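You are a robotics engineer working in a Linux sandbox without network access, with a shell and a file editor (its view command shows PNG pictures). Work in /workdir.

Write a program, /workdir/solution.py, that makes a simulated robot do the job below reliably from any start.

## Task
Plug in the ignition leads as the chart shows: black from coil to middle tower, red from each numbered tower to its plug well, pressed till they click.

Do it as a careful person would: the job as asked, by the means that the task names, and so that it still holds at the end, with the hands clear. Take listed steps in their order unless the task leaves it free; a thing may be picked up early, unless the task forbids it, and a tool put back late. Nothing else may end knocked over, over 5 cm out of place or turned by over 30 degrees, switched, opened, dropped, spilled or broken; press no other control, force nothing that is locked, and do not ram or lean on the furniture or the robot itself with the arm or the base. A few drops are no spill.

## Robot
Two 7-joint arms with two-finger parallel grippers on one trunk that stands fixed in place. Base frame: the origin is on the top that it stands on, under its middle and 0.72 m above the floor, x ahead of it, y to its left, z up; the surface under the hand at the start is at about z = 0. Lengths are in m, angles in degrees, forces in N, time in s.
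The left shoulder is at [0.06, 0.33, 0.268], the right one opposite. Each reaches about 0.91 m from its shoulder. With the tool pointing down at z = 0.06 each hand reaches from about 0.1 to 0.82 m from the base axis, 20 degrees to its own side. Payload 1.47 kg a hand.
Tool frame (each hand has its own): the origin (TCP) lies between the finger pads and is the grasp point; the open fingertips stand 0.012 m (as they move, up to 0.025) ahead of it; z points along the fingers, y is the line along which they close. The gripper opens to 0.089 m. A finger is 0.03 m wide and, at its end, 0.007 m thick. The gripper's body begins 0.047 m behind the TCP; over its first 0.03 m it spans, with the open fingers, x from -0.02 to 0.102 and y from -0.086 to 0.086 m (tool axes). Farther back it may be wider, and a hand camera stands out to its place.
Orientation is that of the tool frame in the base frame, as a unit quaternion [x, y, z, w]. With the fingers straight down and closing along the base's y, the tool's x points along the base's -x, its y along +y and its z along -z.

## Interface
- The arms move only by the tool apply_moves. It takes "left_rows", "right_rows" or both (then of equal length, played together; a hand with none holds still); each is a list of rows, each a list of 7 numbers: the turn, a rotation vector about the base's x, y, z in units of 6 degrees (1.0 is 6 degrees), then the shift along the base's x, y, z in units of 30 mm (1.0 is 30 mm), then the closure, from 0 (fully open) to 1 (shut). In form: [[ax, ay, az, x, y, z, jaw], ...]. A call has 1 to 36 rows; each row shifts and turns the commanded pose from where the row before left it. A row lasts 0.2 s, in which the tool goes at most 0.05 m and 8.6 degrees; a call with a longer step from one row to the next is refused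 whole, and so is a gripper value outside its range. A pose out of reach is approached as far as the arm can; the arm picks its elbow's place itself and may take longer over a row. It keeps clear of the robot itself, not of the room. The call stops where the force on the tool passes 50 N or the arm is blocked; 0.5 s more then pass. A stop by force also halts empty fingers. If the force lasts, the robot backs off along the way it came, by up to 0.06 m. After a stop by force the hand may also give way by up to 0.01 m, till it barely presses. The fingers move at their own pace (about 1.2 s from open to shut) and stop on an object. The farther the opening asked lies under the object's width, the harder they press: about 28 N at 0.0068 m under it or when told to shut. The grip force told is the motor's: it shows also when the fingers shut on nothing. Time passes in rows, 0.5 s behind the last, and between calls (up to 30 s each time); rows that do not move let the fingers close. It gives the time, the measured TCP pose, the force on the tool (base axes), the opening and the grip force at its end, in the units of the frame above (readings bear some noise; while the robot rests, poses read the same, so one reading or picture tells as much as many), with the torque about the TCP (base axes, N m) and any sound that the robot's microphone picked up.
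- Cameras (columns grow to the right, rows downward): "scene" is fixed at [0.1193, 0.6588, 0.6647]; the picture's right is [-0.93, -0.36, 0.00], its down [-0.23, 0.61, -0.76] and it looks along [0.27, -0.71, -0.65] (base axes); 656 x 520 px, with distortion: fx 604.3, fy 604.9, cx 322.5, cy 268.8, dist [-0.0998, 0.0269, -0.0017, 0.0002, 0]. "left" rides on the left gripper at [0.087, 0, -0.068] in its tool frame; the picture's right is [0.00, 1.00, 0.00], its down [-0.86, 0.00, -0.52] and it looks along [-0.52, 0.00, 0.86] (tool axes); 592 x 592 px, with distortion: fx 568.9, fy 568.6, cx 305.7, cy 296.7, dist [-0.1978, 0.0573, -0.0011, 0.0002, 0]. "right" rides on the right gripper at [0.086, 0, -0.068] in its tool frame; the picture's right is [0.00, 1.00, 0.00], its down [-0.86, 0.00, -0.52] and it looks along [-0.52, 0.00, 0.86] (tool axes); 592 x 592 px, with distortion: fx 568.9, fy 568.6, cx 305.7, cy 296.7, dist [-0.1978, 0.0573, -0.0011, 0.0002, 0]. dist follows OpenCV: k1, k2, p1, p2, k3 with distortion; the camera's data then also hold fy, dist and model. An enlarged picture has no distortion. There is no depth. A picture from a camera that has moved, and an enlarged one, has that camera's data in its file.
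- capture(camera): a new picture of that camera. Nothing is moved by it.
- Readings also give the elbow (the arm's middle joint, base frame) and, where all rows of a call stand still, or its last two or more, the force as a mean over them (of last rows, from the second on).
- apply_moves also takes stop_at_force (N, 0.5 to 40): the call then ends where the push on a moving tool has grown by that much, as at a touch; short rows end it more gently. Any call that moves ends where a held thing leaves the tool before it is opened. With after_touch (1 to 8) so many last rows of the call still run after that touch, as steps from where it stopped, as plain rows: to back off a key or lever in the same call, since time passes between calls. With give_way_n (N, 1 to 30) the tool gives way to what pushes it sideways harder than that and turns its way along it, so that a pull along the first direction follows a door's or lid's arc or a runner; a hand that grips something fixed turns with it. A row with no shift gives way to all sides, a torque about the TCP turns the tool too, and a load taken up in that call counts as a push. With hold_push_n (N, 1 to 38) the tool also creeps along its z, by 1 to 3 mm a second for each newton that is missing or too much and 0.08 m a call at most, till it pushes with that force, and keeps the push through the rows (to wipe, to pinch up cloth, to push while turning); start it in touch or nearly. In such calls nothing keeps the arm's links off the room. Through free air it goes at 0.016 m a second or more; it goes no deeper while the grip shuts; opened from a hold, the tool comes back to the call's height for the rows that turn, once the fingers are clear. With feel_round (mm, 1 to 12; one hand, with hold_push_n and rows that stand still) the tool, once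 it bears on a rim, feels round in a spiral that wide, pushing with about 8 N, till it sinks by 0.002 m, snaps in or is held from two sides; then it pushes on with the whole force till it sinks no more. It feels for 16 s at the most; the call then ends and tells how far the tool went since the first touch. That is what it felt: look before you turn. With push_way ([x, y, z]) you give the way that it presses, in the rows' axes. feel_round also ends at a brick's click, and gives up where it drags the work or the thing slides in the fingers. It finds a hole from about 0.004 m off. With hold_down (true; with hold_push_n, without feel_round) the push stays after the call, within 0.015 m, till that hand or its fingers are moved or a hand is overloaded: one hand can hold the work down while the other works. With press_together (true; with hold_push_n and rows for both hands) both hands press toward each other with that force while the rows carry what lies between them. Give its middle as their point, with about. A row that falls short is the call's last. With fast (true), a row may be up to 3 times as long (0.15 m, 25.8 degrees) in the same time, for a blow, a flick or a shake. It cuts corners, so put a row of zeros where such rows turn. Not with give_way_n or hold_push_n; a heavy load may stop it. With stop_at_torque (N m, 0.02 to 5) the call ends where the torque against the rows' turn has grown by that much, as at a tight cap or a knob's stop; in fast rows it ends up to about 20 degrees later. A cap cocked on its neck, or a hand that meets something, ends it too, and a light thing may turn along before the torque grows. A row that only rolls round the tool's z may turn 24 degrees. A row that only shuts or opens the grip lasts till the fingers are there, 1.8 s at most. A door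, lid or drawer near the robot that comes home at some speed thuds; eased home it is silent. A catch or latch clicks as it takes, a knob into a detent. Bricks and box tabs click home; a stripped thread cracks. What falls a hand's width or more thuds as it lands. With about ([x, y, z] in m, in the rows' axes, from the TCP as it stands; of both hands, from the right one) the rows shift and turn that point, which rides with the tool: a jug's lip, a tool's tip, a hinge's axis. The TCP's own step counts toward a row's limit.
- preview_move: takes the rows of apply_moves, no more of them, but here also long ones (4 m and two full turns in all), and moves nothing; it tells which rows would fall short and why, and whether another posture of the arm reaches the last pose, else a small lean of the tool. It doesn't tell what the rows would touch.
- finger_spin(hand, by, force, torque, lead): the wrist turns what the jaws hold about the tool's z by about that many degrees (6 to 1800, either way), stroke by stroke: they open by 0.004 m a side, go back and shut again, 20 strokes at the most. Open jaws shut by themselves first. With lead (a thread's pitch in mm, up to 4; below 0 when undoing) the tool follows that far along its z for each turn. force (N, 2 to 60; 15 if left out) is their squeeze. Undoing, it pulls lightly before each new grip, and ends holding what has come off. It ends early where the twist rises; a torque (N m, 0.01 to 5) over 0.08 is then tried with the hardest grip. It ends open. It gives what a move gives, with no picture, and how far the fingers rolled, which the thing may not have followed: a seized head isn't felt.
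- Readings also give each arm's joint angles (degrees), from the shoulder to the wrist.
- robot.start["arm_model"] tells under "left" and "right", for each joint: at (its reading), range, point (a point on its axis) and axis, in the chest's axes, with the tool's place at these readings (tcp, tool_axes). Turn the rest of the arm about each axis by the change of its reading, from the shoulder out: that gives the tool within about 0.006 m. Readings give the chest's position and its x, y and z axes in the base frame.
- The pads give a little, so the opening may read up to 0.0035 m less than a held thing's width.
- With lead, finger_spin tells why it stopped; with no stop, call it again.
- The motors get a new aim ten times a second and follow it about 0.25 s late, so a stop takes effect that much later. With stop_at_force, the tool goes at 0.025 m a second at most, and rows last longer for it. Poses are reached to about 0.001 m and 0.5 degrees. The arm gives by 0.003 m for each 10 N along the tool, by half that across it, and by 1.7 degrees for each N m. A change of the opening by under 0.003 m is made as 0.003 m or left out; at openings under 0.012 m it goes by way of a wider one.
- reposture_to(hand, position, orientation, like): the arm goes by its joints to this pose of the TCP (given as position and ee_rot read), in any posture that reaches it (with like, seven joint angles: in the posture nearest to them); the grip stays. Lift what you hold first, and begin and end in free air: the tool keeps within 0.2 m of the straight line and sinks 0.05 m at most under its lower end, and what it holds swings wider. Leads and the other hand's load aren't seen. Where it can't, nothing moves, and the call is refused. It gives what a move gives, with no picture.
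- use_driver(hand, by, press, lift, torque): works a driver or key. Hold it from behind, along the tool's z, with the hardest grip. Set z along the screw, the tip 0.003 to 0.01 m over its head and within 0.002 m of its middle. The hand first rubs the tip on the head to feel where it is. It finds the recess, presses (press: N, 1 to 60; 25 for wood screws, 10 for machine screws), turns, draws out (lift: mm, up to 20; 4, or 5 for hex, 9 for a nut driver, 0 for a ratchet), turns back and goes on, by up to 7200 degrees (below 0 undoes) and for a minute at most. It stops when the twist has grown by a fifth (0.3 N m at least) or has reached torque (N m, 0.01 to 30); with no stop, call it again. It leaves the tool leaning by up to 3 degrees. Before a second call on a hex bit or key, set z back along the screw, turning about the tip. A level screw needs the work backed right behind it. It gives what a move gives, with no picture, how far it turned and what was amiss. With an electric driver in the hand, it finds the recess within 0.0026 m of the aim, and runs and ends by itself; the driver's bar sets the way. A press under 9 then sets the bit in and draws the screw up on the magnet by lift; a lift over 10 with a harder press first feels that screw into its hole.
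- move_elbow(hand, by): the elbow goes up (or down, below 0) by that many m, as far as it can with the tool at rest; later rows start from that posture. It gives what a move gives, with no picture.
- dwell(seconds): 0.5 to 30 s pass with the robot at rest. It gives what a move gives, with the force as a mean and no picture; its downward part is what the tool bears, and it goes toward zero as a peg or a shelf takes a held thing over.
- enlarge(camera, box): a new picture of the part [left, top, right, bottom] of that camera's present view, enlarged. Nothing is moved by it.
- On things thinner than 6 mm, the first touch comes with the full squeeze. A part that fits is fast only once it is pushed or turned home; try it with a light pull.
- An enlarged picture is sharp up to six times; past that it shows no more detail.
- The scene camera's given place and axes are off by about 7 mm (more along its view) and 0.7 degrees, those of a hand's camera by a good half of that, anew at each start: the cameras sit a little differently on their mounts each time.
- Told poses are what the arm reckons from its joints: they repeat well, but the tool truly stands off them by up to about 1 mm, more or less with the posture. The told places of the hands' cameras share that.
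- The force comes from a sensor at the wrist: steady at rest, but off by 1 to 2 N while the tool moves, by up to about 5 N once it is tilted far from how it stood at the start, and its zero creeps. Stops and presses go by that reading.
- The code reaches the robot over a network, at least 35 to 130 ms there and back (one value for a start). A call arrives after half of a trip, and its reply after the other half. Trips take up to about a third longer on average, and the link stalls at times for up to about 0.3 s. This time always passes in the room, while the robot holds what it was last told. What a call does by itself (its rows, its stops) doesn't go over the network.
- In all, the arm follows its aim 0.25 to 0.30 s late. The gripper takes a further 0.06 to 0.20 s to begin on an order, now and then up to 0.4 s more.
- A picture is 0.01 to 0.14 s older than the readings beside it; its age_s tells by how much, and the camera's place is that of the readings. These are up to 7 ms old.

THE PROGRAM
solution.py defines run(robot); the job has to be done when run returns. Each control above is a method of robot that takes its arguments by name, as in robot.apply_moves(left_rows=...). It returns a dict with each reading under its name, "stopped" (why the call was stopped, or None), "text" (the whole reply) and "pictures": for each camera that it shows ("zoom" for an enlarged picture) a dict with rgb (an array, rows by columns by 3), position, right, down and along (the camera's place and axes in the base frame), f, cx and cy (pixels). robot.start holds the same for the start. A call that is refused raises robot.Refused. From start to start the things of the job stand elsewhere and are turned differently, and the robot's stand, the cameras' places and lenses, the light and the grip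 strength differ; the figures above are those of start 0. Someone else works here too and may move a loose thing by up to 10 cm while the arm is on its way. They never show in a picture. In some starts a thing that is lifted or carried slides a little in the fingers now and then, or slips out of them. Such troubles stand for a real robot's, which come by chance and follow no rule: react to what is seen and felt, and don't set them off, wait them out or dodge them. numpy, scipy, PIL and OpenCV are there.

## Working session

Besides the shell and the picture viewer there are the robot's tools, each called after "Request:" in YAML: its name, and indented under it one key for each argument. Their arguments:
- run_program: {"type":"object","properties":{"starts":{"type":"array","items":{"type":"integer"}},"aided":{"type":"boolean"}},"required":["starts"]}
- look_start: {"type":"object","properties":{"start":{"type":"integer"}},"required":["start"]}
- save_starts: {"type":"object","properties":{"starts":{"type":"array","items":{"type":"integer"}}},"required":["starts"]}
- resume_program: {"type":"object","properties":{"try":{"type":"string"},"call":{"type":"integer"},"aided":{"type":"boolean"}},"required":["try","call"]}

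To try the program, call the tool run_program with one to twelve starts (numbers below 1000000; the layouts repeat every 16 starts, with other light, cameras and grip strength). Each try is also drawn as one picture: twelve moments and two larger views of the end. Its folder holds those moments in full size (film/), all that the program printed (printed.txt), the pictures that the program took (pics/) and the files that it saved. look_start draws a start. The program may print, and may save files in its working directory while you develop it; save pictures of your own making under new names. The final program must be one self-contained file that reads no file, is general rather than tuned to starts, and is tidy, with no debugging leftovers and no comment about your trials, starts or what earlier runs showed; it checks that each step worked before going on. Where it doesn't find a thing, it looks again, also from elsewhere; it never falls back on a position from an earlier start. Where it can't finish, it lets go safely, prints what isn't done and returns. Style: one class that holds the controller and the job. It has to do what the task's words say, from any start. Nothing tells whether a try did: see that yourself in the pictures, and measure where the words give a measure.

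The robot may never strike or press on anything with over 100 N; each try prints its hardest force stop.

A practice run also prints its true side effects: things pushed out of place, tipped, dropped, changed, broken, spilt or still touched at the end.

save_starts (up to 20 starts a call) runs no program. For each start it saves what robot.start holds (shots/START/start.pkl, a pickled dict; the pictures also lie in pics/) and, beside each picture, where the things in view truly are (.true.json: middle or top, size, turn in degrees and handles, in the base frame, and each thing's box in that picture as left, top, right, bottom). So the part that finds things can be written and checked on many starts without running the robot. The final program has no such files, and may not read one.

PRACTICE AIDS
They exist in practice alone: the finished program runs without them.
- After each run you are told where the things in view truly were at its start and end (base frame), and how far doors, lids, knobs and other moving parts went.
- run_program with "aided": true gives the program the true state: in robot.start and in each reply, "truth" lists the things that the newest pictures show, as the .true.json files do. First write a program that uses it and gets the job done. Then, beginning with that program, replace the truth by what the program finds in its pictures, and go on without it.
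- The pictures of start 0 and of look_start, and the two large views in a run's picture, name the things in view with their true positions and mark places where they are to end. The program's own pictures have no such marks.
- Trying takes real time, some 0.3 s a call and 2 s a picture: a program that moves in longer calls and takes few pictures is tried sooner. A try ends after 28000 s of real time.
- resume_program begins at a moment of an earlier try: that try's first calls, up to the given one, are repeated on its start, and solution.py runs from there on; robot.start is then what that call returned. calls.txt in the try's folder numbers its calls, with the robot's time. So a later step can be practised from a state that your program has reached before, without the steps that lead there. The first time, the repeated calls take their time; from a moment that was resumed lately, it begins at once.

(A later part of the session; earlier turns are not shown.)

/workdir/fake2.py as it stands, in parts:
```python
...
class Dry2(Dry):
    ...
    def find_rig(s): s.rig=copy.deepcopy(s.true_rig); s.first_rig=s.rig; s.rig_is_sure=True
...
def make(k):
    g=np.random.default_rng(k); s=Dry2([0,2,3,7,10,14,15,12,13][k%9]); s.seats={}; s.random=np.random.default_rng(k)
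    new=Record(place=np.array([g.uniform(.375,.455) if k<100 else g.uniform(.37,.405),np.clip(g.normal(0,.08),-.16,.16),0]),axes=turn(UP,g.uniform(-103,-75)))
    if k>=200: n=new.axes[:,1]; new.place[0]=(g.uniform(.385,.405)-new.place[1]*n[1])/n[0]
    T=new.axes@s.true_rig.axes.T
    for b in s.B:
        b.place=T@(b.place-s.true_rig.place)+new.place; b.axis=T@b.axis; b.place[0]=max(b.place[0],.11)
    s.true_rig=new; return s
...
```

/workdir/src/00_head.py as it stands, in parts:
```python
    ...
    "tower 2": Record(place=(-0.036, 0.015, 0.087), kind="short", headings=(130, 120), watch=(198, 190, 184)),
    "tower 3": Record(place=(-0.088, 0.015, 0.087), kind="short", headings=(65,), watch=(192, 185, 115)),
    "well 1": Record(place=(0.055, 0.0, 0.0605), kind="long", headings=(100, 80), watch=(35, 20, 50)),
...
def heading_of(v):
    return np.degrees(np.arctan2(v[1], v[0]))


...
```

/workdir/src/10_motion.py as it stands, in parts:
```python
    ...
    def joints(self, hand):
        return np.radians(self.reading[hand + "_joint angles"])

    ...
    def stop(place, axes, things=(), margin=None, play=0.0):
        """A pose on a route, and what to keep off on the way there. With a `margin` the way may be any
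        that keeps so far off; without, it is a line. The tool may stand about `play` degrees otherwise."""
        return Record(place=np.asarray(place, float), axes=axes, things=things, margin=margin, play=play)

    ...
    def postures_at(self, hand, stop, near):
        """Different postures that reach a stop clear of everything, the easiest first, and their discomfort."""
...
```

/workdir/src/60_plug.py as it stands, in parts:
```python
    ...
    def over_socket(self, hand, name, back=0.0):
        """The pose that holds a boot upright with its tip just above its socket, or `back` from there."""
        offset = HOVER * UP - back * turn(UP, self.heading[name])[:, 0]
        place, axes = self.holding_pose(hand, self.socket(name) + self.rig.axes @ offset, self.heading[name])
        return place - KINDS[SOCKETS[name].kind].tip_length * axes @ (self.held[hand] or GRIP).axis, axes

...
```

```bash
cd /workdir && for i in $(seq 56); do [ -f /tmp/bash_jobs.1000/08e8df3f8995/rc ] && break; sleep 10; done; cat g3.txt
```

```text
102 FAIL [376. 160.] -79 ~~~~~w3 <NW left> <NW left> <NW left> <NW left> <NW left> <NW left> <NW left> <NW left> LAY ~ 89s
111 ok [375. -67.] -88  72s
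122 ok [399. -38.] -92  59s
101 ok [ 403. -160.] -81 ~~~~~~~~R! <NW right>  220s
200 ok [390. -34.] -102 <the left hand did not get down to the bo>  64s
201 ok [397. -49.] -89 mr ~~~cl  72s
202 ok [415. -58.] -80  81s
203 ok [391. -28.] -100 <the right hand did not get down to the b>  80s
204 ok [390.  13.] -85  61s
205 FAIL [368. 150.] -79 <no boot of the lead lies where a hand ca> <no boot of the lead lies where a hand ca> <no boot of the lead lies where a hand ca> <no boot of the lead lies where a hand ca> <no boot of the lead lies wh 9s
206 ok [407.  -7.] -75 mr ~cl  85s
207 ok [ 431. -126.] -78  78s
208 ok [ 384. -121.] -97  86s
209 ok [391. -28.] -83  79s
210 ok [396. -43.] -91  79s
211 ok [401.  -2.] -97  104s
212 ok [ 402. -113.] -89  122s
213 ok [391. -79.] -91  89s
214 ok [416.  24.] -101  87s
215 ok [423. -28.] -75  73s
216 ok [406. 160.] -93  102s
217 ok [408. -51.] -82  74s
218 ok [415. -70.] -80  84s
219 ok [419. -51.] -80  76s
220 ok [421. -38.] -77 <the right hand did not get down to the b>  80s
221 ok [412. -20.] -77  72s
222 ok [396.  74.] -82  78s
223 ok [399. -59.] -84  76s
224 ok [389.  -5.] -85  67s
225 ok [ 430. -100.] -75 w1! t1 106s
226 FAIL [380. 138.] -76 w3 <NW left> <NW left> <NW left> <NW left> <NW left> <NW left> <NW left> <NW left> LAY 98s
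227 ok [405.  62.] -98  92s
228 ok [390.  49.] -88  83s
229 ok [413.  51.] -102  81s
230 ok [419. -18.] -77  73s
231 ok [422. 160.] -98 ~~~~~~~~L! ~ 284s
```

```bash
cd /workdir; rm data/nw_*; python3 t_nw.py '[226,102]' | cut -c1-260; python3 - <<'E'
import sys; sys.path.insert(0,'/workdir')
from fake2 import *
for k in(205,231,101):
    s=make(k); print(k,[(b.kind,(b.place[:2]*100).round().tolist(),round(heading_of(b.axis))) for b in s.B if b.kind=='black'])
s=make(226); s.find_rig(); s.plugged={'coil','middle tower','well 3'}
for name in('tower 3',):
  for hd in(20,35,50,65,80,95,110):
    s.heading[name]=hd; o=[]
    for back in(.04,.02,0):
        Q,c=s.postures_at('left',s.stop(*s.over_socket('left',name,back)),s.joints('left')); o.append('%d %.1f'%(len(Q),min(c,default=99)))
    print(name,hd,o)
E
```

```text
== 226
NW left 3 from [283. 110. 206.] h-61 l33 [   4.  -27.   12.  151. -133.  -40.  -78.] to [316. 239. 141.] h-11 l45 other [ 300. -450.  300.] h110 l10 [-62. -38.  22. 135.  17.  91.  23.] 0 0 alone False (35, 15) [65, 130]
NW left 3 from [283. 110. 206.] h-61 l33 [   4.  -27.   12.  151. -133.  -40.  -78.] to [316. 239. 141.] h-11 l45 other [ 300. -450.  300.] h110 l10 [-62. -38.  22. 135.  17.  91.  23.] 0 0 alone False (35, 15) [65, 130]
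NW left 3 from [283. 110. 206.] h-61 l33 [   4.  -27.   12.  151. -133.  -40.  -78.] to [316. 239. 141.] h-11 l45 other [ 300. -450.  300.] h110 l10 [-62. -38.  22. 135.  17.  91.  23.] 0 0 alone False (35, 15) [65, 130]

== 102
NW left 3 from [277. 139. 208.] h-69 l29 [ -4. -66.  29. 168.  57.  68. 103.] to [318. 265. 141.] h-15 l45 other [ 300. -450.  300.] h110 l10 [-129.   19.  113.  113.  170.  -81. -122.] 0 0 alone False (35, 15) [65, 130]
NW left 3 from [277. 139. 208.] h-69 l29 [ -4. -66.  29. 168.  57.  68. 103.] to [318. 265. 141.] h-15 l45 other [ 300. -450.  300.] h110 l10 [-129.   19.  113.  113.  170.  -81. -122.] 0 0 alone False (35, 15) [65, 130]
NW left 3 from [277. 139. 208.] h-69 l29 [ -4. -66.  29. 168.  57.  68. 103.] to [318. 265. 141.] h-15 l45 other [ 300. -450.  300.] h110 l10 [-129.   19.  113.  113.  170.  -81. -122.] 0 0 alone False (35, 15) [65, 130]

205 [('black', [11.0, 37.0], 99), ('black', [13.0, 7.0], -81)]
231 [('black', [21.0, 42.0], 77), ('black', [15.0, 13.0], -103)]
101 [('black', [17.0, -30.0], -74), ('black', [11.0, -1.0], 106)]
tower 3 20 ['28 0.4', '26 0.3', '30 0.2']
tower 3 35 ['11 2.4', '14 1.3', '13 1.1']
tower 3 50 ['0 99.0', '8 4.0', '9 2.4']
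tower 3 65 ['0 99.0', '4 4.4', '7 2.5']
tower 3 80 ['9 2.7', '13 1.9', '18 1.4']
tower 3 95 ['21 0.4', '20 0.4', '28 0.3']
tower 3 110 ['47 0.0', '36 0.0', '51 0.0']
```

```bash
cd /workdir && sed -i 's/headings=(65,)/headings=(65, 80)/' src/00_head.py && python3 fake2.py '[102,226]'; python3 mk.py; awk 'length>120' src/*.py
```

```text
102 ok [376. 160.] -79  89s
226 ok [380. 138.] -76  83s
1509 solution.py
```

Request:
run_program:
  starts: [300,301,302,304,306,308,309,311,312,314,315,226]
  aided: true

```text
start 300: the program ran to its end; ended at 537 s after 273 calls; force stops 1, the hardest at 50 N; side effects: none; picture: runs/024_start300/film.png
truly, at the start (base frame, m): coil lead middle [0.169, 0.176, 0.005]; short lead boot middle [0.155, 0.315, 0.009], turned 34.0 degrees; short lead boot middle [0.183, 0.037, 0.009], turned -176.0 degrees; spark plug lead middle [0.236, 0.148, 0.005]; short lead boot middle [0.221, 0.332, 0.009], turned 6.0 degrees; long lead boot middle [0.251, -0.044, 0.009], turned -173.0 degrees; spark plug lead middle [0.288, 0.045, 0.005]; short lead boot middle [0.277, 0.229, 0.009], turned 5.0 degrees; long lead boot middle [0.299, -0.148, 0.009], turned -175.0 degrees; spark plug lead middle [0.316, 0.177, 0.005]; short lead boot middle [0.306, 0.361, 0.009], turned 4.0 degrees; long lead boot middle [0.326, -0.016, 0.009], turned -175.0 degrees; ignition rig middle [0.424, 0.085, 0.046], turned -84.0 degrees; ignition chart middle [0.603, 0.169, 0.133], turned -82.0 degrees
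truly, at the end (base frame, m): coil lead middle [0.417, 0.194, 0.178]; short lead boot middle [0.407, 0.245, 0.104], turned -54.0 degrees; short lead boot middle [0.418, 0.147, 0.102], turned -99.0 degrees; spark plug lead middle [0.237, 0.148, 0.005]; short lead boot middle [0.221, 0.332, 0.009], turned 5.0 degrees; long lead boot middle [0.251, -0.044, 0.009], turned -175.0 degrees; spark plug lead middle [0.54, -0.035, 0.204]; short lead boot middle [0.689, 0.032, 0.275], turned 98.0 degrees; long lead boot middle [0.441, -0.069, 0.063], turned -133.0 degrees; spark plug lead middle [0.316, 0.177, 0.005]; short lead boot middle [0.306, 0.361, 0.009], turned 4.0 degrees; long lead boot middle [0.326, -0.016, 0.009], turned -175.0 degrees; fuse box lid middle [0.392, -0.439, 0.03], turned -83.0 degrees; main fuse middle [0.273, -0.408, 0.006], turned -83.0 degrees
Setback: the boot did not go into the tower 3.
Setback: the boot did not go into the tower 3.
Setback: the boot did not go into the tower 3.
Setback: the boot did not go into the tower 3.
Setback: the boot did not go into the tower 3.
Setback: the boot did not go into the tower 3.
Setback: the boot did not go into the tower 3.
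Setback: the boot did not go into the tower 3.
Setback: no way for the left hand to carry its boot.
Traceback (most recent call last):
  File "solution.py", line 1505, in run
    try: s.run()
         ~~~~~^^
  File "solution.py", line 1394, in run
    if all(self.fit_lead(lead) for lead in LEADS):
       ~~~^^^^^^^^^^^^^^^^^^^^^^^^^^^^^^^^^^^^^^^
  File "solution.py", line 1394, in <genexpr>
    if all(self.fit_lead(lead) for lead in LEADS):
           ~~~~~~~~~~~~~^^^^^^
  File "solution.py", line 1456, in fit_lead
    assert super().fit_lead(lead),'lead failed'
           ~~~~~~~~~~~~~~~~^^^^^^
AssertionError: lead failed

plugged 3 real 1015 s

start 301: the program ran to its end; ended at 716 s after 403 calls; force stops 0; side effects: none; picture: runs/024_start301/film.png
truly, at the start (base frame, m): coil lead middle [0.175, 0.016, 0.005]; short lead boot middle [0.153, 0.154, 0.009], turned 38.0 degrees; short lead boot middle [0.198, -0.121, 0.009], turned -173.0 degrees; spark plug lead middle [0.236, 0.089, 0.005]; short lead boot middle [0.211, 0.272, 0.009], turned 9.0 degrees; long lead boot middle [0.262, -0.102, 0.009], turned -170.0 degrees; spark plug lead middle [0.273, 0.104, 0.005]; short lead boot middle [0.243, 0.286, 0.009], turned 11.0 degrees; long lead boot middle [0.304, -0.086, 0.009], turned -169.0 degrees; spark plug lead middle [0.323, 0.067, 0.005]; short lead boot middle [0.287, 0.248, 0.009], turned 13.0 degrees; long lead boot middle [0.361, -0.122, 0.009], turned -167.0 degrees; ignition chart middle [0.6, 0.142, 0.133], turned -83.0 degrees; ignition rig middle [0.41, 0.143, 0.046], turned -78.0 degrees
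truly, at the end (base frame, m): coil lead middle [0.401, 0.25, 0.176]; short lead boot middle [0.378, 0.301, 0.104], turned -45.0 degrees; short lead boot middle [0.399, 0.203, 0.102], turned -103.0 degrees; spark plug lead middle [0.429, 0.11, 0.162]; short lead boot middle [0.407, 0.232, 0.098], turned -13.0 degrees; long lead boot middle [0.441, -0.008, 0.063], turned -128.0 degrees; spark plug lead middle [0.424, 0.102, 0.179]; short lead boot middle [0.417, 0.181, 0.098], turned 52.0 degrees; long lead boot middle [0.431, 0.04, 0.063], turned -156.0 degrees; spark plug lead middle [0.401, 0.133, 0.18]; short lead boot middle [0.368, 0.198, 0.098], turned -2.0 degrees; long lead boot middle [0.421, 0.089, 0.063], turned -158.0 degrees; ignition rig middle [0.41, 0.143, 0.046], turned -78.0 degrees
Setback: the boot did not go into the tower 3.
All leads are plugged in.
plugged 8 real 1211 s

start 302: the program ran to its end; ended at 634 s after 371 calls; force stops 0; side effects: none; picture: runs/024_start302/film.png
truly, at the start (base frame, m): coil lead middle [0.148, -0.108, 0.005]; short lead boot middle [0.151, 0.032, 0.009], turned 27.0 degrees; short lead boot middle [0.146, -0.247, 0.009], turned 177.0 degrees; spark plug lead middle [0.272, 0.066, 0.005]; short lead boot middle [0.297, 0.249, 0.009], turned -7.0 degrees; long lead boot middle [0.245, -0.125, 0.009], turned 174.0 degrees; spark plug lead middle [0.332, -0.135, 0.005]; short lead boot middle [0.348, 0.049, 0.009], turned -4.0 degrees; long lead boot middle [0.315, -0.327, 0.009], turned 177.0 degrees; spark plug lead middle [0.287, -0.059, 0.005]; short lead boot middle [0.319, 0.123, 0.009], turned -9.0 degrees; long lead boot middle [0.252, -0.249, 0.009], turned 172.0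 degrees; ignition rig middle [0.435, -0.023, 0.046], turned -100.0 degrees; ignition chart middle [0.613, -0.068, 0.133], turned -97.0 degrees
truly, at the end (base frame, m): coil lead middle [0.465, 0.08, 0.176]; short lead boot middle [0.462, 0.135, 0.104], turned -66.0 degrees; short lead boot middle [0.446, 0.037, 0.102], turned -133.0 degrees; spark plug lead middle [0.422, -0.03, 0.181]; short lead boot middle [0.415, 0.043, 0.098], turned -40.0 degrees; long lead boot middle [0.426, -0.078, 0.063], turned -179.0 degrees; spark plug lead middle [0.434, -0.067, 0.179]; short lead boot middle [0.455, 0.01, 0.098], turned 33.0 degrees; long lead boot middle [0.418, -0.127, 0.063], turned -179.0 degrees; spark plug lead middle [0.441, -0.06, 0.162]; short lead boot middle [0.464, 0.061, 0.098], turned -43.0 degrees; long lead boot middle [0.41, -0.176, 0.063], turned -125.0 degrees; ignition rig middle [0.435, -0.023, 0.046], turned -100.0 degrees
All leads are plugged in.
plugged 8 real 1101 s

start 304: the program ran to its end; ended at 741 s after 419 calls; force stops 0; side effects: none; picture: runs/024_start304/film.png
truly, at the start (base frame, m): coil lead middle [0.167, -0.025, 0.005]; short lead boot middle [0.175, 0.115, 0.009], turned 25.0 degrees; spark plug lead middle [0.226, -0.054, 0.005]; short lead boot middle [0.24, 0.13, 0.009], turned 168.0 degrees; long lead boot middle [0.203, -0.246, 0.009], turned -14.0 degrees; spark plug lead middle [0.262, 0.067, 0.005]; short lead boot middle [0.265, 0.252, 0.009], turned 4.0 degrees; long lead boot middle [0.256, -0.126, 0.009], turned 179.0 degrees; spark plug lead middle [0.302, -0.007, 0.005]; short lead boot middle [0.31, 0.177, 0.009], turned -1.0 degrees; long lead boot middle [0.294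, -0.2, 0.009], turned 180.0 degrees; ignition rig middle [0.42, 0.06, 0.046], turned -100.0 degrees; ignition chart middle [0.61, 0.009, 0.133], turned -95.0 degrees
truly, at the end (base frame, m): coil lead middle [0.45, 0.164, 0.176]; short lead boot middle [0.448, 0.219, 0.104], turned -82.0 degrees; short lead boot middle [0.432, 0.121, 0.102], turned -107.0 degrees; spark plug lead middle [0.41, 0.053, 0.18]; short lead boot middle [0.401, 0.126, 0.098], turned -10.0 degrees; long lead boot middle [0.411, 0.006, 0.063], turned 170.0 degrees; spark plug lead middle [0.419, 0.016, 0.179]; short lead boot middle [0.441, 0.093, 0.098], turned 29.0 degrees; long lead boot middle [0.403, -0.043, 0.063], turned 170.0 degrees; spark plug lead middle [0.426, 0.023, 0.162]; short lead boot middle [0.449, 0.144, 0.098], turned -45.0 degrees; long lead boot middle [0.394, -0.092, 0.063], turned -147.0 degrees; ignition rig middle [0.42, 0.06, 0.046], turned -100.0 degrees
All leads are plugged in.
plugged 8 real 1221 s

start 306: the program ran to its end; ended at 627 s after 363 calls; force stops 0; side effects: none; picture: runs/024_start306/film.png
truly, at the start (base frame, m): coil lead middle [0.148, 0.037, 0.005]; short lead boot middle [0.171, 0.175, 0.009], turned 18.0 degrees; short lead boot middle [0.124, -0.1, 0.009], turned 168.0 degrees; spark plug lead middle [0.283, -0.16, 0.005]; short lead boot middle [0.267, 0.024, 0.009], turned 6.0 degrees; long lead boot middle [0.298, -0.353, 0.009], turned -173.0 degrees; spark plug lead middle [0.247, -0.021, 0.005]; short lead boot middle [0.25, 0.164, 0.009], turned 0.0 degrees; long lead boot middle [0.243, -0.214, 0.009], turned -179.0 degrees; spark plug lead middle [0.309, -0.073, 0.005]; short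 lead boot middle [0.294, 0.111, 0.009], turned 6.0 degrees; long lead boot middle [0.323, -0.265, 0.009], turned -174.0 degrees; ignition rig middle [0.403, -0.043, 0.046], turned -90.0 degrees; ignition chart middle [0.593, -0.015, 0.133], turned -86.0 degrees; fuse box lid middle [0.333, -0.585, 0.03], turned -86.0 degrees
truly, at the end (base frame, m): coil lead middle [0.417, 0.064, 0.176]; short lead boot middle [0.404, 0.117, 0.104], turned -57.0 degrees; short lead boot middle [0.404, 0.018, 0.102], turned -124.0 degrees; spark plug lead middle [0.414, -0.079, 0.162]; short lead boot middle [0.418, 0.044, 0.098], turned -3.0 degrees; long lead boot middle [0.402, -0.198, 0.063], turned -117.0 degrees; spark plug lead middle [0.39, -0.053, 0.181]; short lead boot middle [0.373, 0.019, 0.098], turned -30.0 degrees; long lead boot middle [0.402, -0.099, 0.063], turned -169.0 degrees; spark plug lead middle [0.408, -0.086, 0.179]; short lead boot middle [0.417, -0.008, 0.098], turned 39.0 degrees; long lead boot middle [0.402, -0.149, 0.063], turned -175.0 degrees; ignition rig middle [0.403, -0.043, 0.046], turned -90.0 degrees
All leads are plugged in.
plugged 8 real 1054 s

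start 308: the program ran to its end; ended at 663 s after 377 calls; force stops 0; side effects: none; picture: runs/024_start308/film.png
truly, at the start (base frame, m): coil lead middle [0.11, -0.068, 0.005]; short lead boot middle [0.091, 0.07, 0.009], turned 36.0 degrees; short lead boot middle [0.128, -0.206, 0.009], turned -174.0 degrees; spark plug lead middle [0.193, -0.061, 0.005]; short lead boot middle [0.217, 0.122, 0.009], turned -6.0 degrees; long lead boot middle [0.168, -0.252, 0.009], turned 174.0 degrees; spark plug lead middle [0.235, -0.146, 0.005]; short lead boot middle [0.257, 0.037, 0.009], turned -6.0 degrees; long lead boot middle [0.211, -0.337, 0.009], turned 175.0 degrees; spark plug lead middle [0.299, -0.027, 0.005]; short lead boot middle [0.338, 0.154, 0.009], turned -11.0 degrees; long lead boot middle [0.257, -0.215, 0.009], turned 170.0 degrees; ignition chart middle [0.573, -0.152, 0.133], turned -98.0 degrees; ignition rig middle [0.381, -0.147, 0.046], turned -95.0 degrees; fuse box lid middle [0.205, -0.643, 0.03], turned -98.0 degrees
truly, at the end (base frame, m): coil lead middle [0.401, -0.041, 0.176]; short lead boot middle [0.394, 0.013, 0.104], turned -67.0 degrees; short lead boot middle [0.387, -0.086, 0.102], turned -127.0 degrees; spark plug lead middle [0.366, -0.155, 0.181]; short lead boot middle [0.356, -0.083, 0.098], turned -35.0 degrees; long lead boot middle [0.376, -0.202, 0.063], turned -171.0 degrees; spark plug lead middle [0.389, -0.183, 0.162]; short lead boot middle [0.402, -0.061, 0.098], turned -33.0 degrees; long lead boot middle [0.368, -0.301, 0.063], turned -126.0 degrees; spark plug lead middle [0.381, -0.19, 0.179]; short lead boot middle [0.398, -0.112, 0.098], turned 58.0 degrees; long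 lead boot middle [0.372, -0.252, 0.063], turned 160.0 degrees; ignition rig middle [0.381, -0.147, 0.046], turned -95.0 degrees; ignition chart middle [0.573, -0.152, 0.133], turned -98.0 degrees
All leads are plugged in.
plugged 8 real 1118 s

start 309: the program ran to its end; ended at 644 s after 368 calls; force stops 0; side effects: none; picture: runs/024_start309/film.png
truly, at the start (base frame, m): coil lead middle [0.199, 0.078, 0.005]; short lead boot middle [0.198, 0.218, 0.009], turned 9.0 degrees; spark plug lead middle [0.223, -0.014, 0.005]; short lead boot middle [0.27, 0.165, 0.009], turned 5.0 degrees; spark plug lead middle [0.272, 0.067, 0.005]; short lead boot middle [0.301, 0.249, 0.009], turned 172.0 degrees; spark plug lead middle [0.316, -0.038, 0.005]; short lead boot middle [0.378, 0.136, 0.009], turned -9.0 degrees; ignition rig middle [0.452, -0.039, 0.046], turned -95.0 degrees; ignition chart middle [0.629, 0.017, 0.133], turned -94.0 degrees
truly, at the end (base frame, m): coil lead middle [0.473, 0.067, 0.176]; short lead boot middle [0.465, 0.121, 0.104], turned -63.0 degrees; short lead boot middle [0.458, 0.022, 0.102], turned -127.0 degrees; spark plug lead middle [0.453, -0.083, 0.179]; short lead boot middle [0.469, -0.004, 0.098], turned 33.0 degrees; long lead boot middle [0.443, -0.144, 0.063], turned 158.0 degrees; spark plug lead middle [0.461, -0.076, 0.162]; short lead boot middle [0.473, 0.047, 0.098], turned -35.0 degrees; long lead boot middle [0.439, -0.193, 0.063], turned -145.0 degrees; spark plug lead middle [0.438, -0.048, 0.181]; short lead boot middle [0.427, 0.025, 0.098], turned -36.0 degrees; long lead boot middle [0.447, -0.094, 0.063], turned -175.0 degrees; ignition rig middle [0.452, -0.039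, 0.046], turned -95.0 degrees
All leads are plugged in.
plugged 8 real 1081 s

start 311: the program ran to its end; ended at 674 s after 379 calls; force stops 0; side effects: none; picture: runs/024_start311/film.png
truly, at the start (base frame, m): coil lead middle [0.165, -0.17, 0.005]; short lead boot middle [0.136, -0.034, 0.009], turned 40.0 degrees; short lead boot middle [0.194, -0.306, 0.009], turned -170.0 degrees; spark plug lead middle [0.223, -0.048, 0.005]; short lead boot middle [0.186, 0.133, 0.009], turned 13.0 degrees; long lead boot middle [0.262, -0.237, 0.009], turned -166.0 degrees; spark plug lead middle [0.273, -0.082, 0.005]; short lead boot middle [0.236, 0.099, 0.009], turned 13.0 degrees; long lead boot middle [0.311, -0.271, 0.009], turned -166.0 degrees; spark plug lead middle [0.333, -0.133, 0.005]; short lead boot middle [0.291, 0.046, 0.009], turned 9.0 degrees; long lead boot middle [0.403, -0.312, 0.009], turned -153.0 degrees; ignition rig middle [0.401, -0.01, 0.046], turned -83.0 degrees; ignition chart middle [0.594, -0.01, 0.133], turned -79.0 degrees
truly, at the end (base frame, m): coil lead middle [0.4, 0.098, 0.176]; short lead boot middle [0.381, 0.15, 0.104], turned -43.0 degrees; short lead boot middle [0.394, 0.052, 0.102], turned -117.0 degrees; spark plug lead middle [0.391, -0.021, 0.18]; short lead boot middle [0.363, 0.048, 0.098], turned -18.0 degrees; long lead boot middle [0.408, -0.064, 0.063], turned -179.0 degrees; spark plug lead middle [0.411, -0.052, 0.179]; short lead boot middle [0.411, 0.028, 0.098], turned 51.0 degrees; long lead boot middle [0.414, -0.114, 0.063], turned -158.0 degrees; spark plug lead middle [0.416, -0.044, 0.162]; short lead boot middle [0.404, 0.079, 0.098], turned -19.0 degrees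; long lead boot middle [0.42, -0.163, 0.063], turned -127.0 degrees; ignition rig middle [0.401, -0.01, 0.046], turned -83.0 degrees
All leads are plugged in.
plugged 8 real 1132 s

start 312: the program ran to its end; ended at 833 s after 440 calls; force stops 0; side effects: none; picture: runs/024_start312/film.png
truly, at the start (base frame, m): coil lead middle [0.171, 0.1, 0.005]; short lead boot middle [0.195, 0.237, 0.009], turned -1.0 degrees; short lead boot middle [0.147, -0.038, 0.009], turned 168.0 degrees; spark plug lead middle [0.226, -0.108, 0.005]; short lead boot middle [0.187, 0.073, 0.009], turned -177.0 degrees; long lead boot middle [0.256, -0.298, 0.009], turned 6.0 degrees; spark plug lead middle [0.222, -0.043, 0.008]; short lead boot middle [0.254, 0.139, 0.008], turned -10.0 degrees; long lead boot middle [0.173, -0.23, 0.009], turned 166.0 degrees; spark plug lead middle [0.293, 0.073, 0.005]; short lead boot middle [0.312, 0.256, 0.009], turned -4.0 degrees; long lead boot middle [0.272, -0.119, 0.009], turned 176.0 degrees; ignition rig middle [0.395, 0.01, 0.046], turned -97.0 degrees; ignition chart middle [0.575, -0.071, 0.133], turned -94.0 degrees
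truly, at the end (base frame, m): coil lead middle [0.401, 0.12, 0.176]; short lead boot middle [0.392, 0.175, 0.104], turned -64.0 degrees; short lead boot middle [0.387, 0.076, 0.102], turned -128.0 degrees; spark plug lead middle [0.37, 0.007, 0.181]; short lead boot middle [0.356, 0.079, 0.098], turned -35.0 degrees; long lead boot middle [0.378, -0.04, 0.063], turned -174.0 degrees; spark plug lead middle [0.381, -0.023, 0.179]; short lead boot middle [0.399, 0.05, 0.098], turned 136.0 degrees; long lead boot middle [0.375, -0.09, 0.063], turned 84.0 degrees; spark plug lead middle [0.39, -0.02, 0.162]; short lead boot middle [0.402, 0.102, 0.099], turned -3.0 degrees; long lead boot middle [0.372, -0.139, 0.063], turned -122.0 degrees; ignition rig middle [0.382, 0.015, 0.046], turned -94.0 degrees
Setback: the boot did not go into the tower 3.
Setback: the rig has moved.
All leads are plugged in.
plugged 8 real 1291 s

start 314: the program ran to its end; ended at 638 s after 378 calls; force stops 0; side effects: none; picture: runs/024_start314/film.png
truly, at the start (base frame, m): coil lead middle [0.149, -0.04, 0.005]; short lead boot middle [0.109, 0.094, 0.009], turned 45.0 degrees; short lead boot middle [0.188, -0.173, 0.009], turned -166.0 degrees; spark plug lead middle [0.21, 0.021, 0.005]; short lead boot middle [0.157, 0.197, 0.009], turned 18.0 degrees; long lead boot middle [0.265, -0.165, 0.009], turned -162.0 degrees; spark plug lead middle [0.28, -0.06, 0.005]; short lead boot middle [0.258, 0.123, 0.009], turned 8.0 degrees; long lead boot middle [0.302, -0.252, 0.009], turned -171.0 degrees; spark plug lead middle [0.326, -0.076, 0.005]; short lead boot middle [0.307, 0.107, 0.009], turned 7.0 degrees; long lead boot middle [0.346,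 -0.268, 0.009], turned -172.0 degrees; ignition rig middle [0.423, 0.022, 0.046], turned -75.0 degrees; ignition chart middle [0.615, 0.021, 0.133], turned -80.0 degrees
truly, at the end (base frame, m): coil lead middle [0.406, 0.128, 0.176]; short lead boot middle [0.381, 0.177, 0.104], turned -55.0 degrees; short lead boot middle [0.407, 0.082, 0.102], turned -107.0 degrees; spark plug lead middle [0.439, -0.019, 0.179]; short lead boot middle [0.427, 0.061, 0.098], turned 61.0 degrees; long lead boot middle [0.45, -0.079, 0.063], turned -155.0 degrees; spark plug lead middle [0.443, -0.009, 0.162]; short lead boot middle [0.413, 0.111, 0.098], turned -6.0 degrees; long lead boot middle [0.463, -0.127, 0.063], turned -128.0 degrees; spark plug lead middle [0.413, 0.011, 0.18]; short lead boot middle [0.377, 0.074, 0.098], turned -7.0 degrees; long lead boot middle [0.437, -0.031, 0.063], turned -154.0 degrees; ignition rig middle [0.423, 0.022, 0.046], turned -75.0 degrees
All leads are plugged in.
plugged 8 real 1099 s

start 315: the program ran to its end; ended at 661 s after 368 calls; force stops 0; side effects: none; picture: runs/024_start315/film.png
truly, at the start (base frame, m): coil lead middle [0.157, -0.053, 0.005]; short lead boot middle [0.173, 0.085, 0.009], turned 22.0 degrees; short lead boot middle [0.14, -0.192, 0.009], turned 171.0 degrees; spark plug lead middle [0.239, 0.155, 0.005]; short lead boot middle [0.212, 0.338, 0.008], turned 6.0 degrees; long lead boot middle [0.273, -0.035, 0.008], turned -169.0 degrees; spark plug lead middle [0.258, 0.075, 0.013]; short lead boot middle [0.296, 0.255, 0.009], turned 167.0 degrees; long lead boot middle [0.237, -0.116, 0.008], turned -6.0 degrees; spark plug lead middle [0.285, -0.028, 0.005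]; short lead boot middle [0.269, 0.156, 0.009], turned 6.0 degrees; long lead boot middle [0.301, -0.22, 0.009], turned -175.0 degrees; ignition rig middle [0.402, 0.027, 0.046], turned -80.0 degrees; ignition chart middle [0.587, 0.077, 0.133], turned -85.0 degrees
truly, at the end (base frame, m): coil lead middle [0.395, 0.136, 0.176]; short lead boot middle [0.375, 0.185, 0.104], turned -68.0 degrees; short lead boot middle [0.392, 0.088, 0.102], turned -95.0 degrees; spark plug lead middle [0.414, -0.015, 0.179]; short lead boot middle [0.41, 0.065, 0.098], turned 58.0 degrees; long lead boot middle [0.421, -0.077, 0.063], turned -160.0 degrees; spark plug lead middle [0.393, 0.017, 0.18]; short lead boot middle [0.362, 0.083, 0.098], turned 18.0 degrees; long lead boot middle [0.412, -0.027, 0.063], turned -162.0 degrees; spark plug lead middle [0.419, -0.006, 0.161]; short lead boot middle [0.401, 0.116, 0.098], turned 20.0 degrees; long lead boot middle [0.429, -0.125, 0.063], turned -131.0 degrees; ignition rig middle [0.402, 0.027, 0.046], turned -80.0 degrees
All leads are plugged in.
plugged 8 real 1125 s

start 226: the program ran to its end; ended at 661 s after 386 calls; force stops 0; side effects: none; picture: runs/024_start226/film.png
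truly, at the start (base frame, m): coil lead middle [0.148, 0.037, 0.005]; short lead boot middle [0.171, 0.175, 0.009], turned 18.0 degrees; short lead boot middle [0.124, -0.1, 0.009], turned 168.0 degrees; spark plug lead middle [0.283, -0.16, 0.005]; short lead boot middle [0.267, 0.024, 0.009], turned 6.0 degrees; long lead boot middle [0.298, -0.353, 0.009], turned -173.0 degrees; spark plug lead middle [0.247, -0.021, 0.005]; short lead boot middle [0.25, 0.164, 0.009], turned 0.0 degrees; long lead boot middle [0.243, -0.214, 0.009], turned -179.0 degrees; spark plug lead middle [0.309, -0.073, 0.005]; short lead boot middle [0.294, 0.111, 0.009], turned 6.0 degrees; long lead boot middle [0.323, -0.265, 0.009], turned -174.0 degrees; ignition chart middle [0.593, -0.015, 0.133], turned -86.0 degrees; ignition rig middle [0.403, -0.043, 0.046], turned -90.0 degrees; fuse box lid middle [0.333, -0.585, 0.03], turned -86.0 degrees
truly, at the end (base frame, m): coil lead middle [0.416, 0.064, 0.176]; short lead boot middle [0.404, 0.117, 0.104], turned -59.0 degrees; short lead boot middle [0.404, 0.018, 0.102], turned -124.0 degrees; spark plug lead middle [0.413, -0.079, 0.162]; short lead boot middle [0.418, 0.044, 0.098], turned -2.0 degrees; long lead boot middle [0.402, -0.198, 0.063], turned -116.0 degrees; spark plug lead middle [0.407, -0.087, 0.179]; short lead boot middle [0.417, -0.008, 0.098], turned 32.0 degrees; long lead boot middle [0.402, -0.149, 0.063], turned -169.0 degrees; spark plug lead middle [0.391, -0.051, 0.181]; short lead boot middle [0.373, 0.019, 0.098], turned -29.0 degrees; long lead boot middle [0.402, -0.099, 0.063], turned -171.0 degrees; ignition rig middle [0.403, -0.043, 0.046], turned -90.0 degrees
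All leads are plugged in.
plugged 8 real 1159 s
```

```bash
cd /workdir && ls && wc -l src/* && diff -r src src_023
```

```text
M0.pkl
air0.pkl
air16.pkl
armconst.py
build.sh
cov.pkl
d1.py
d2.py
d3.py
data
dev.py
devlib.py
e1.py
e2.py
e3.py
e4.py
e5.py
e6.py
e7.py
e8.py
e9.py
ev.sh
evs.sh
f1.txt
f2.txt
fake.py
fake2.py
fall.sh
g0.txt
g1.txt
g2.txt
g3.txt
k1.py
k2.py
k3.py
kin.py
last.sh
m1.py
mk.py
mont.py
o1.txt
o2.txt
off.py
p1.py
p2.py
p3.py
p4.py
pf.py
pics
pk.py
pk2.py
rep.py
runs
shots
solution.py
src
src_014
src_017
src_020
src_021
src_022
src_023
start0
survey0.pkl
t_104.py
t_207.py
t_226.py
t_aim.py
t_aim2.py
t_air.py
t_boot.py
t_chk.py
t_cov.py
t_cov0.py
t_cov2.py
t_cov3.py
t_cross.py
t_crowd.py
t_hand.py
t_lay.py
t_lg.py
t_loose.py
t_nw.py
t_nw2.py
t_prof.py
t_ref.py
t_ref2.py
t_ref3.py
t_ref4.py
t_rig.py
t_rig2.py
t_take.py
t_take2.py
t_tilt.py
t_tip.py
tail.py
tr.sh
v
  186 src/00_head.py
  320 src/10_motion.py
   79 src/20_camera.py
   75 src/30_rig.py
  120 src/40_boots.py
  301 src/50_take.py
  198 src/60_plug.py
  125 src/70_job.py
 1404 total
diff -r src/00_head.py src_023/00_head.py
63c63
<     "tower 3": Record(place=(-0.088, 0.015, 0.087), kind="short", headings=(65, 80), watch=(192, 185, 115)),
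---
>     "tower 3": Record(place=(-0.088, 0.015, 0.087), kind="short", headings=(65,), watch=(192, 185, 115)),
69,70c69
< WAITING = ((35, 15), (50, 32), (30, 48))  # from the waiting left hand: the right socket's bearing; its own heading
< WAITING_DIP = 12  # degrees by which that hand looks down more steeply than with its boot upright
---
> WAITING = ((35, 15), (30, 48), (50, 32))  # from the waiting left hand: the right socket's bearing; its own heading
74c73
< STRICTLY, LOOSELY, FREELY = (0, 1), (14, 3), (28, 8)  # play in degrees, least number of stops
---
> STRICTLY, LOOSELY, FREELY = (0, 1), (14, 3), (28, 5)  # play in degrees, least number of stops
diff -r src/10_motion.py src_023/10_motion.py
137,138c137,138
<         """Different postures that reach a stop clear of everything, the easiest first, and their discomfort."""
<         arm, near = self.arms[hand], np.atleast_2d(near)
---
>         """Different postures that reach a stop clear of everything, and their discomfort."""
>         arm = self.arms[hand]
141,142c141
<         around = self.random.choice(near, 120) + self.random.normal(0, 0.3, (120, 7))
<         seeds = np.vstack([near, around, self.random.uniform(low, high, (250, 7))])
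---
>         seeds = np.vstack([near, self.random.uniform(low, high, (300, 7))])
151d149
<         fold = np.linalg.norm(self.balls(hand, postures)[0][:, -4] - arm.points[0] + 0.15 * UP, axis=1)
155c153
<                 + 3 * ramp(fold, 0.365, 0.335) + 5 * self.likeness_to_refused(hand, postures))
---
>                 + 5 * self.likeness_to_refused(hand, postures))
160c158
<         return postures[chosen], cost[chosen]
---
>         return postures[chosen[:150]], cost[chosen[:150]]
200,204c198,199
<             reached = np.flatnonzero(np.isfinite(effort).any(0))[:150]
<             if not len(reached):
<                 return None
<             costs.append((effort + (0.3 if stop.play else 1) * discomfort)[:, reached])
<             layers.append(postures[reached])
---
>             costs.append(effort + (0.3 if stop.play else 1) * discomfort)
>             layers.append(postures)
diff -r src/50_take.py src_023/50_take.py
36,45c36,40
<         """A route along the line to a pose or, failing that, along a bow away from the shoulder."""
<         line = [self.pose(hand), pose]
<         middle, axes = pose_between(*line, 0.5)
<         bow = [line[0], (middle + 0.06 * unit((middle - self.arms[hand].points[0]) * [1, 1, 0]), axes), pose]
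<         for ahead in (onward, ()):
<             for way, manners in ((line, (STRICTLY, LOOSELY)), (line, (FREELY,)), (bow, (LOOSELY, FREELY))):
<                 routes = [self.plan(hand, self.stops_along(way, self.other_arm(hand), *manner),
<                                     self.stops_along([pose, *ahead], (), *LOOSELY)) for manner in manners]
<                 if any(routes):
<                     return cheapest(routes)
---
>         for ahead, manners in ((onward, (STRICTLY, LOOSELY)), (onward, (FREELY,)), ((), (STRICTLY, LOOSELY, FREELY))):
>             routes = [self.plan(hand, self.stops_along([self.pose(hand), pose], self.other_arm(hand), *manner),
>                                 self.stops_along([pose, *ahead], (), *LOOSELY)) for manner in manners]
>             if any(routes):
>                 return cheapest(routes)
diff -r src/60_plug.py src_023/60_plug.py
34,35c34,35
<             offset = self.rig.axes @ turn(UP, bearing) @ turn((0, 1, 0), WAITING_DIP) @ (-span, 0, 0.075)
<             way.insert(0, self.holding_pose(hand, self.socket(lead["right"]) + offset, heading, WAITING_DIP))
---
>             place = self.socket(lead["right"]) + 0.075 * UP - span * self.rig.axes @ turn(UP, bearing)[:, 0]
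>             way.insert(0, self.holding_pose(hand, place, heading))
131,132d130
<         if clicked and force < limit:
<             force = push(0.002)
```

```bash
cd /workdir && cat evs.sh tr.sh build.sh pk.py; ./evs.sh '024*' | head -120
```

```text
#!/bin/bash
./ev.sh "$1" | sed -E 's/\|[0-9]+:(mid|coil|w[123]|t[123]) click//g; s/[0-9]+:REF\[[^]]*\][a-z_]*( |$)/r /g; s/[0-9]+:REF\[[^]]*\]REFUSED[^;]*; nothing moved [a-z_]*/r/g; s/ +/ /g' | grep -vE '^[0-9]+:pick (r )*[RL] (r )*[RL] *(r *)*$' | cut -c1-${W:-500}
#!/bin/bash
# tr.sh run from to : full trace ; tr.sh run : events only
f=$(ls -d /workdir/runs/*$1 | tail -1)/log.txt
if [ -z "$2" ]; then grep -v '^ *[0-9]* *[0-9]*   \. ' $f | cut -c1-${W:-220}; else awk -v a=$2 -v b=$3 '$1>=a && $1<=b' $f | tr -s ' ' | cut -c1-${W:-170}; fi
#!/bin/bash
# build.sh [tail.py]
cd /workdir; cat src/[0-9]*.py $1 > solution.py; python3 -m pyflakes solution.py 2>/dev/null | head; python3 -c "import ast;ast.parse(open('solution.py').read())"; wc -l solution.py
"""load a run's log.pkl"""
from off import *
def load_run(name):
    d=sorted(glob.glob('runs/*'+name))[-1]; L=pickle.load(open(d+'/log.pkl','rb')); n=int(d.split('start')[-1])
    s=LeadFitter(Fake(n if glob.glob('shots/%d'%n) else n%16))
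    for l in L: l['pic']['rgb']=cv2.imdecode(l['pic']['rgb'],1)
    return s,L
def at(s,l):
    for k,v in pickle.loads(l['state']).items(): setattr(s,k,v)
    s.reading=l['read']; return s.view_of(l['cam'],l['pic'])
if __name__=='__main__':
    s,L=load_run(sys.argv[1]); sel=sys.argv[4:]; ims=[]
    for l in L:
        if any((str(l['n'])==x) if x.isdigit() else l['tag'].endswith(x) for x in sel):
            im=cv2.resize(bgr(l),(592,592)); cv2.putText(im,'%d %s'%(l['n'],l['cam']),(5,40),0,1.4,(0,255,255),3); ims.append(im)
    mont(ims,'v/a.png',int(sys.argv[2]),float(sys.argv[3]))
== 024_start226
<0 > find_rig> 
22:pick L R |80:coil feel click 
99:pick R L (30,0,0) 
178:pick R L r <218 right ['carry'] ["right hand out of reach, approached as far as the arm can: row 3 (row 3: the arm would meet the robot's bod> r <219 right ['carry'] ["right hand out of reach, approached as far as the arm can: row 1 (row 1: the arm would meet the robot's bod> r <220 right ['carry'] ["right hand out of reach, approached as far as the arm can: row 1 (row 1: the arm would meet the robot's bod> r <226 right ['carry'] ["right hand out of reach, approached as far as the arm can: r
282:pick L R |347:t1 feel click <365 > check_sockets>
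== 024_start300
<0 > find_rig> 
105:pick R L |145:w3 feel click |169:t3 feel <175 TROUBLE the boot did not go into the tower 3 plug> |175:t3 feel <181 TROUBLE the boot did not go into the tower 3 plug> |181:t3 grip[-0.6, 0.2, 4.8]/6.8 feel <187 TROUBLE the boot did not go into the tower 3 plug> <187 > find_rig> spot_rig off None |203:t3 [0.64, 0.64, 0.1] grip[-0.5, -0.0, 4.8]/6.8 feel <209 TROUBLE the boot did not go into the tower 3 plug> |209:t3 grip[-1.6, -0.1, 7.1]/15.5 feel <215 TROUBLE the boot did not go into the tower 
AssertionError: lead failed
== 024_start301
<0 > find_rig> 
106:pick R L |172:t3 feel <178 TROUBLE the boot did not go into the tower 3 plug> |178:t3 feel click <198 left ['let_go'] ["left hand out of reach, approached as far as the arm can: row 4 (row 4: the arm would meet the robot's body> 
292:pick R (0,0,4) L <389 > check_sockets>
== 024_start302
<0 > find_rig> 
266:pick L R |336:t1 grip[-0.0, -0.2, 2.4]/6.2 feel click <356 > check_sockets>
== 024_start304
<0 > find_rig> 
23:pick R L |58:mid stall stall stall 
142:pick R L r <178 right ['carry'] ["right hand out of reach, approached as far as the arm can: row 7 (row 7: the arm would meet the robot's bod> r <179 right ['carry'] ["right hand out of reach, approached as far as the arm can: row 1 (row 1: the arm would meet the robot's bod> 
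314:pick L R r <376 left ['carry'] ["left hand out of reach, approached as far as the arm can: row 4 (row 4: the arm would meet the robot's body;> r <377 left ['carry'] ["left hand out of reach, approached as far as the arm can: row 2 (row 2: the arm would meet the robot's body;> <401 > check_sockets>
== 024_start306
<0 > find_rig> 
98:pick R L (30,0,0) 
265:pick R L r <299 right ['carry'] ["right hand out of reach, approached as far as the arm can: row 6 (row 6: the arm would meet the robot's bod> r <346 > check_sockets>
== 024_start308
<0 > find_rig> 
95:pick L R |163:t3 grip[-0.0, 0.1, 4.0]/6.1 click 
184:pick R L (30,0,0) 
276:pick L R (30,0,0) |345:t1 ERR[ 0. -0.2 2.2] click <366 > check_sockets>
== 024_start309
<0 > find_rig> 
269:pick R L <352 > check_sockets>
== 024_start311
<0 > find_rig> 
21:pick R L |86:coil ERR[-0.3 -1. 2.4] click 
192:pick R L r <229 right ['carry'] ["right hand out of reach, approached as far as the arm can: row 4 (row 4: the arm would meet the robot's bod> r |232:w2 grip[2.3, 0.1, -0.5]/3.3 click 
278:pick R L <363 > check_sockets>
== 024_start312
<0 > find_rig> 
98:pick R L (30,0,0) |141:w3 ERR[-0.2 -0.2 -2.3] click |167:t3 feel <173 TROUBLE the boot did not go into the tower 3 plug> |173:t3 feel stall stall click 
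222:pick spot_rig off 24.1 <229 TROUBLE the rig has moved pick_up/check_rig> <229 > find_rig> spot_rig off 24.1 
257:pick spot_rig off None L R 
344:pick R L <427 > check_sockets>
== 024_start314
<0 > find_rig> 
278:pick R L |347:t1 ERR[ 0.1 -0.2 2.3] click <364 > check_sockets>
== 024_start315
<0 > find_rig> 
94:pick R L (30,0,0) r <158 left ['carry'] ["left hand out of reach, approached as far as the arm can: row 5 (row 5: the arm would meet the robot's body;> 
268:pick R L <354 > check_sockets>
```

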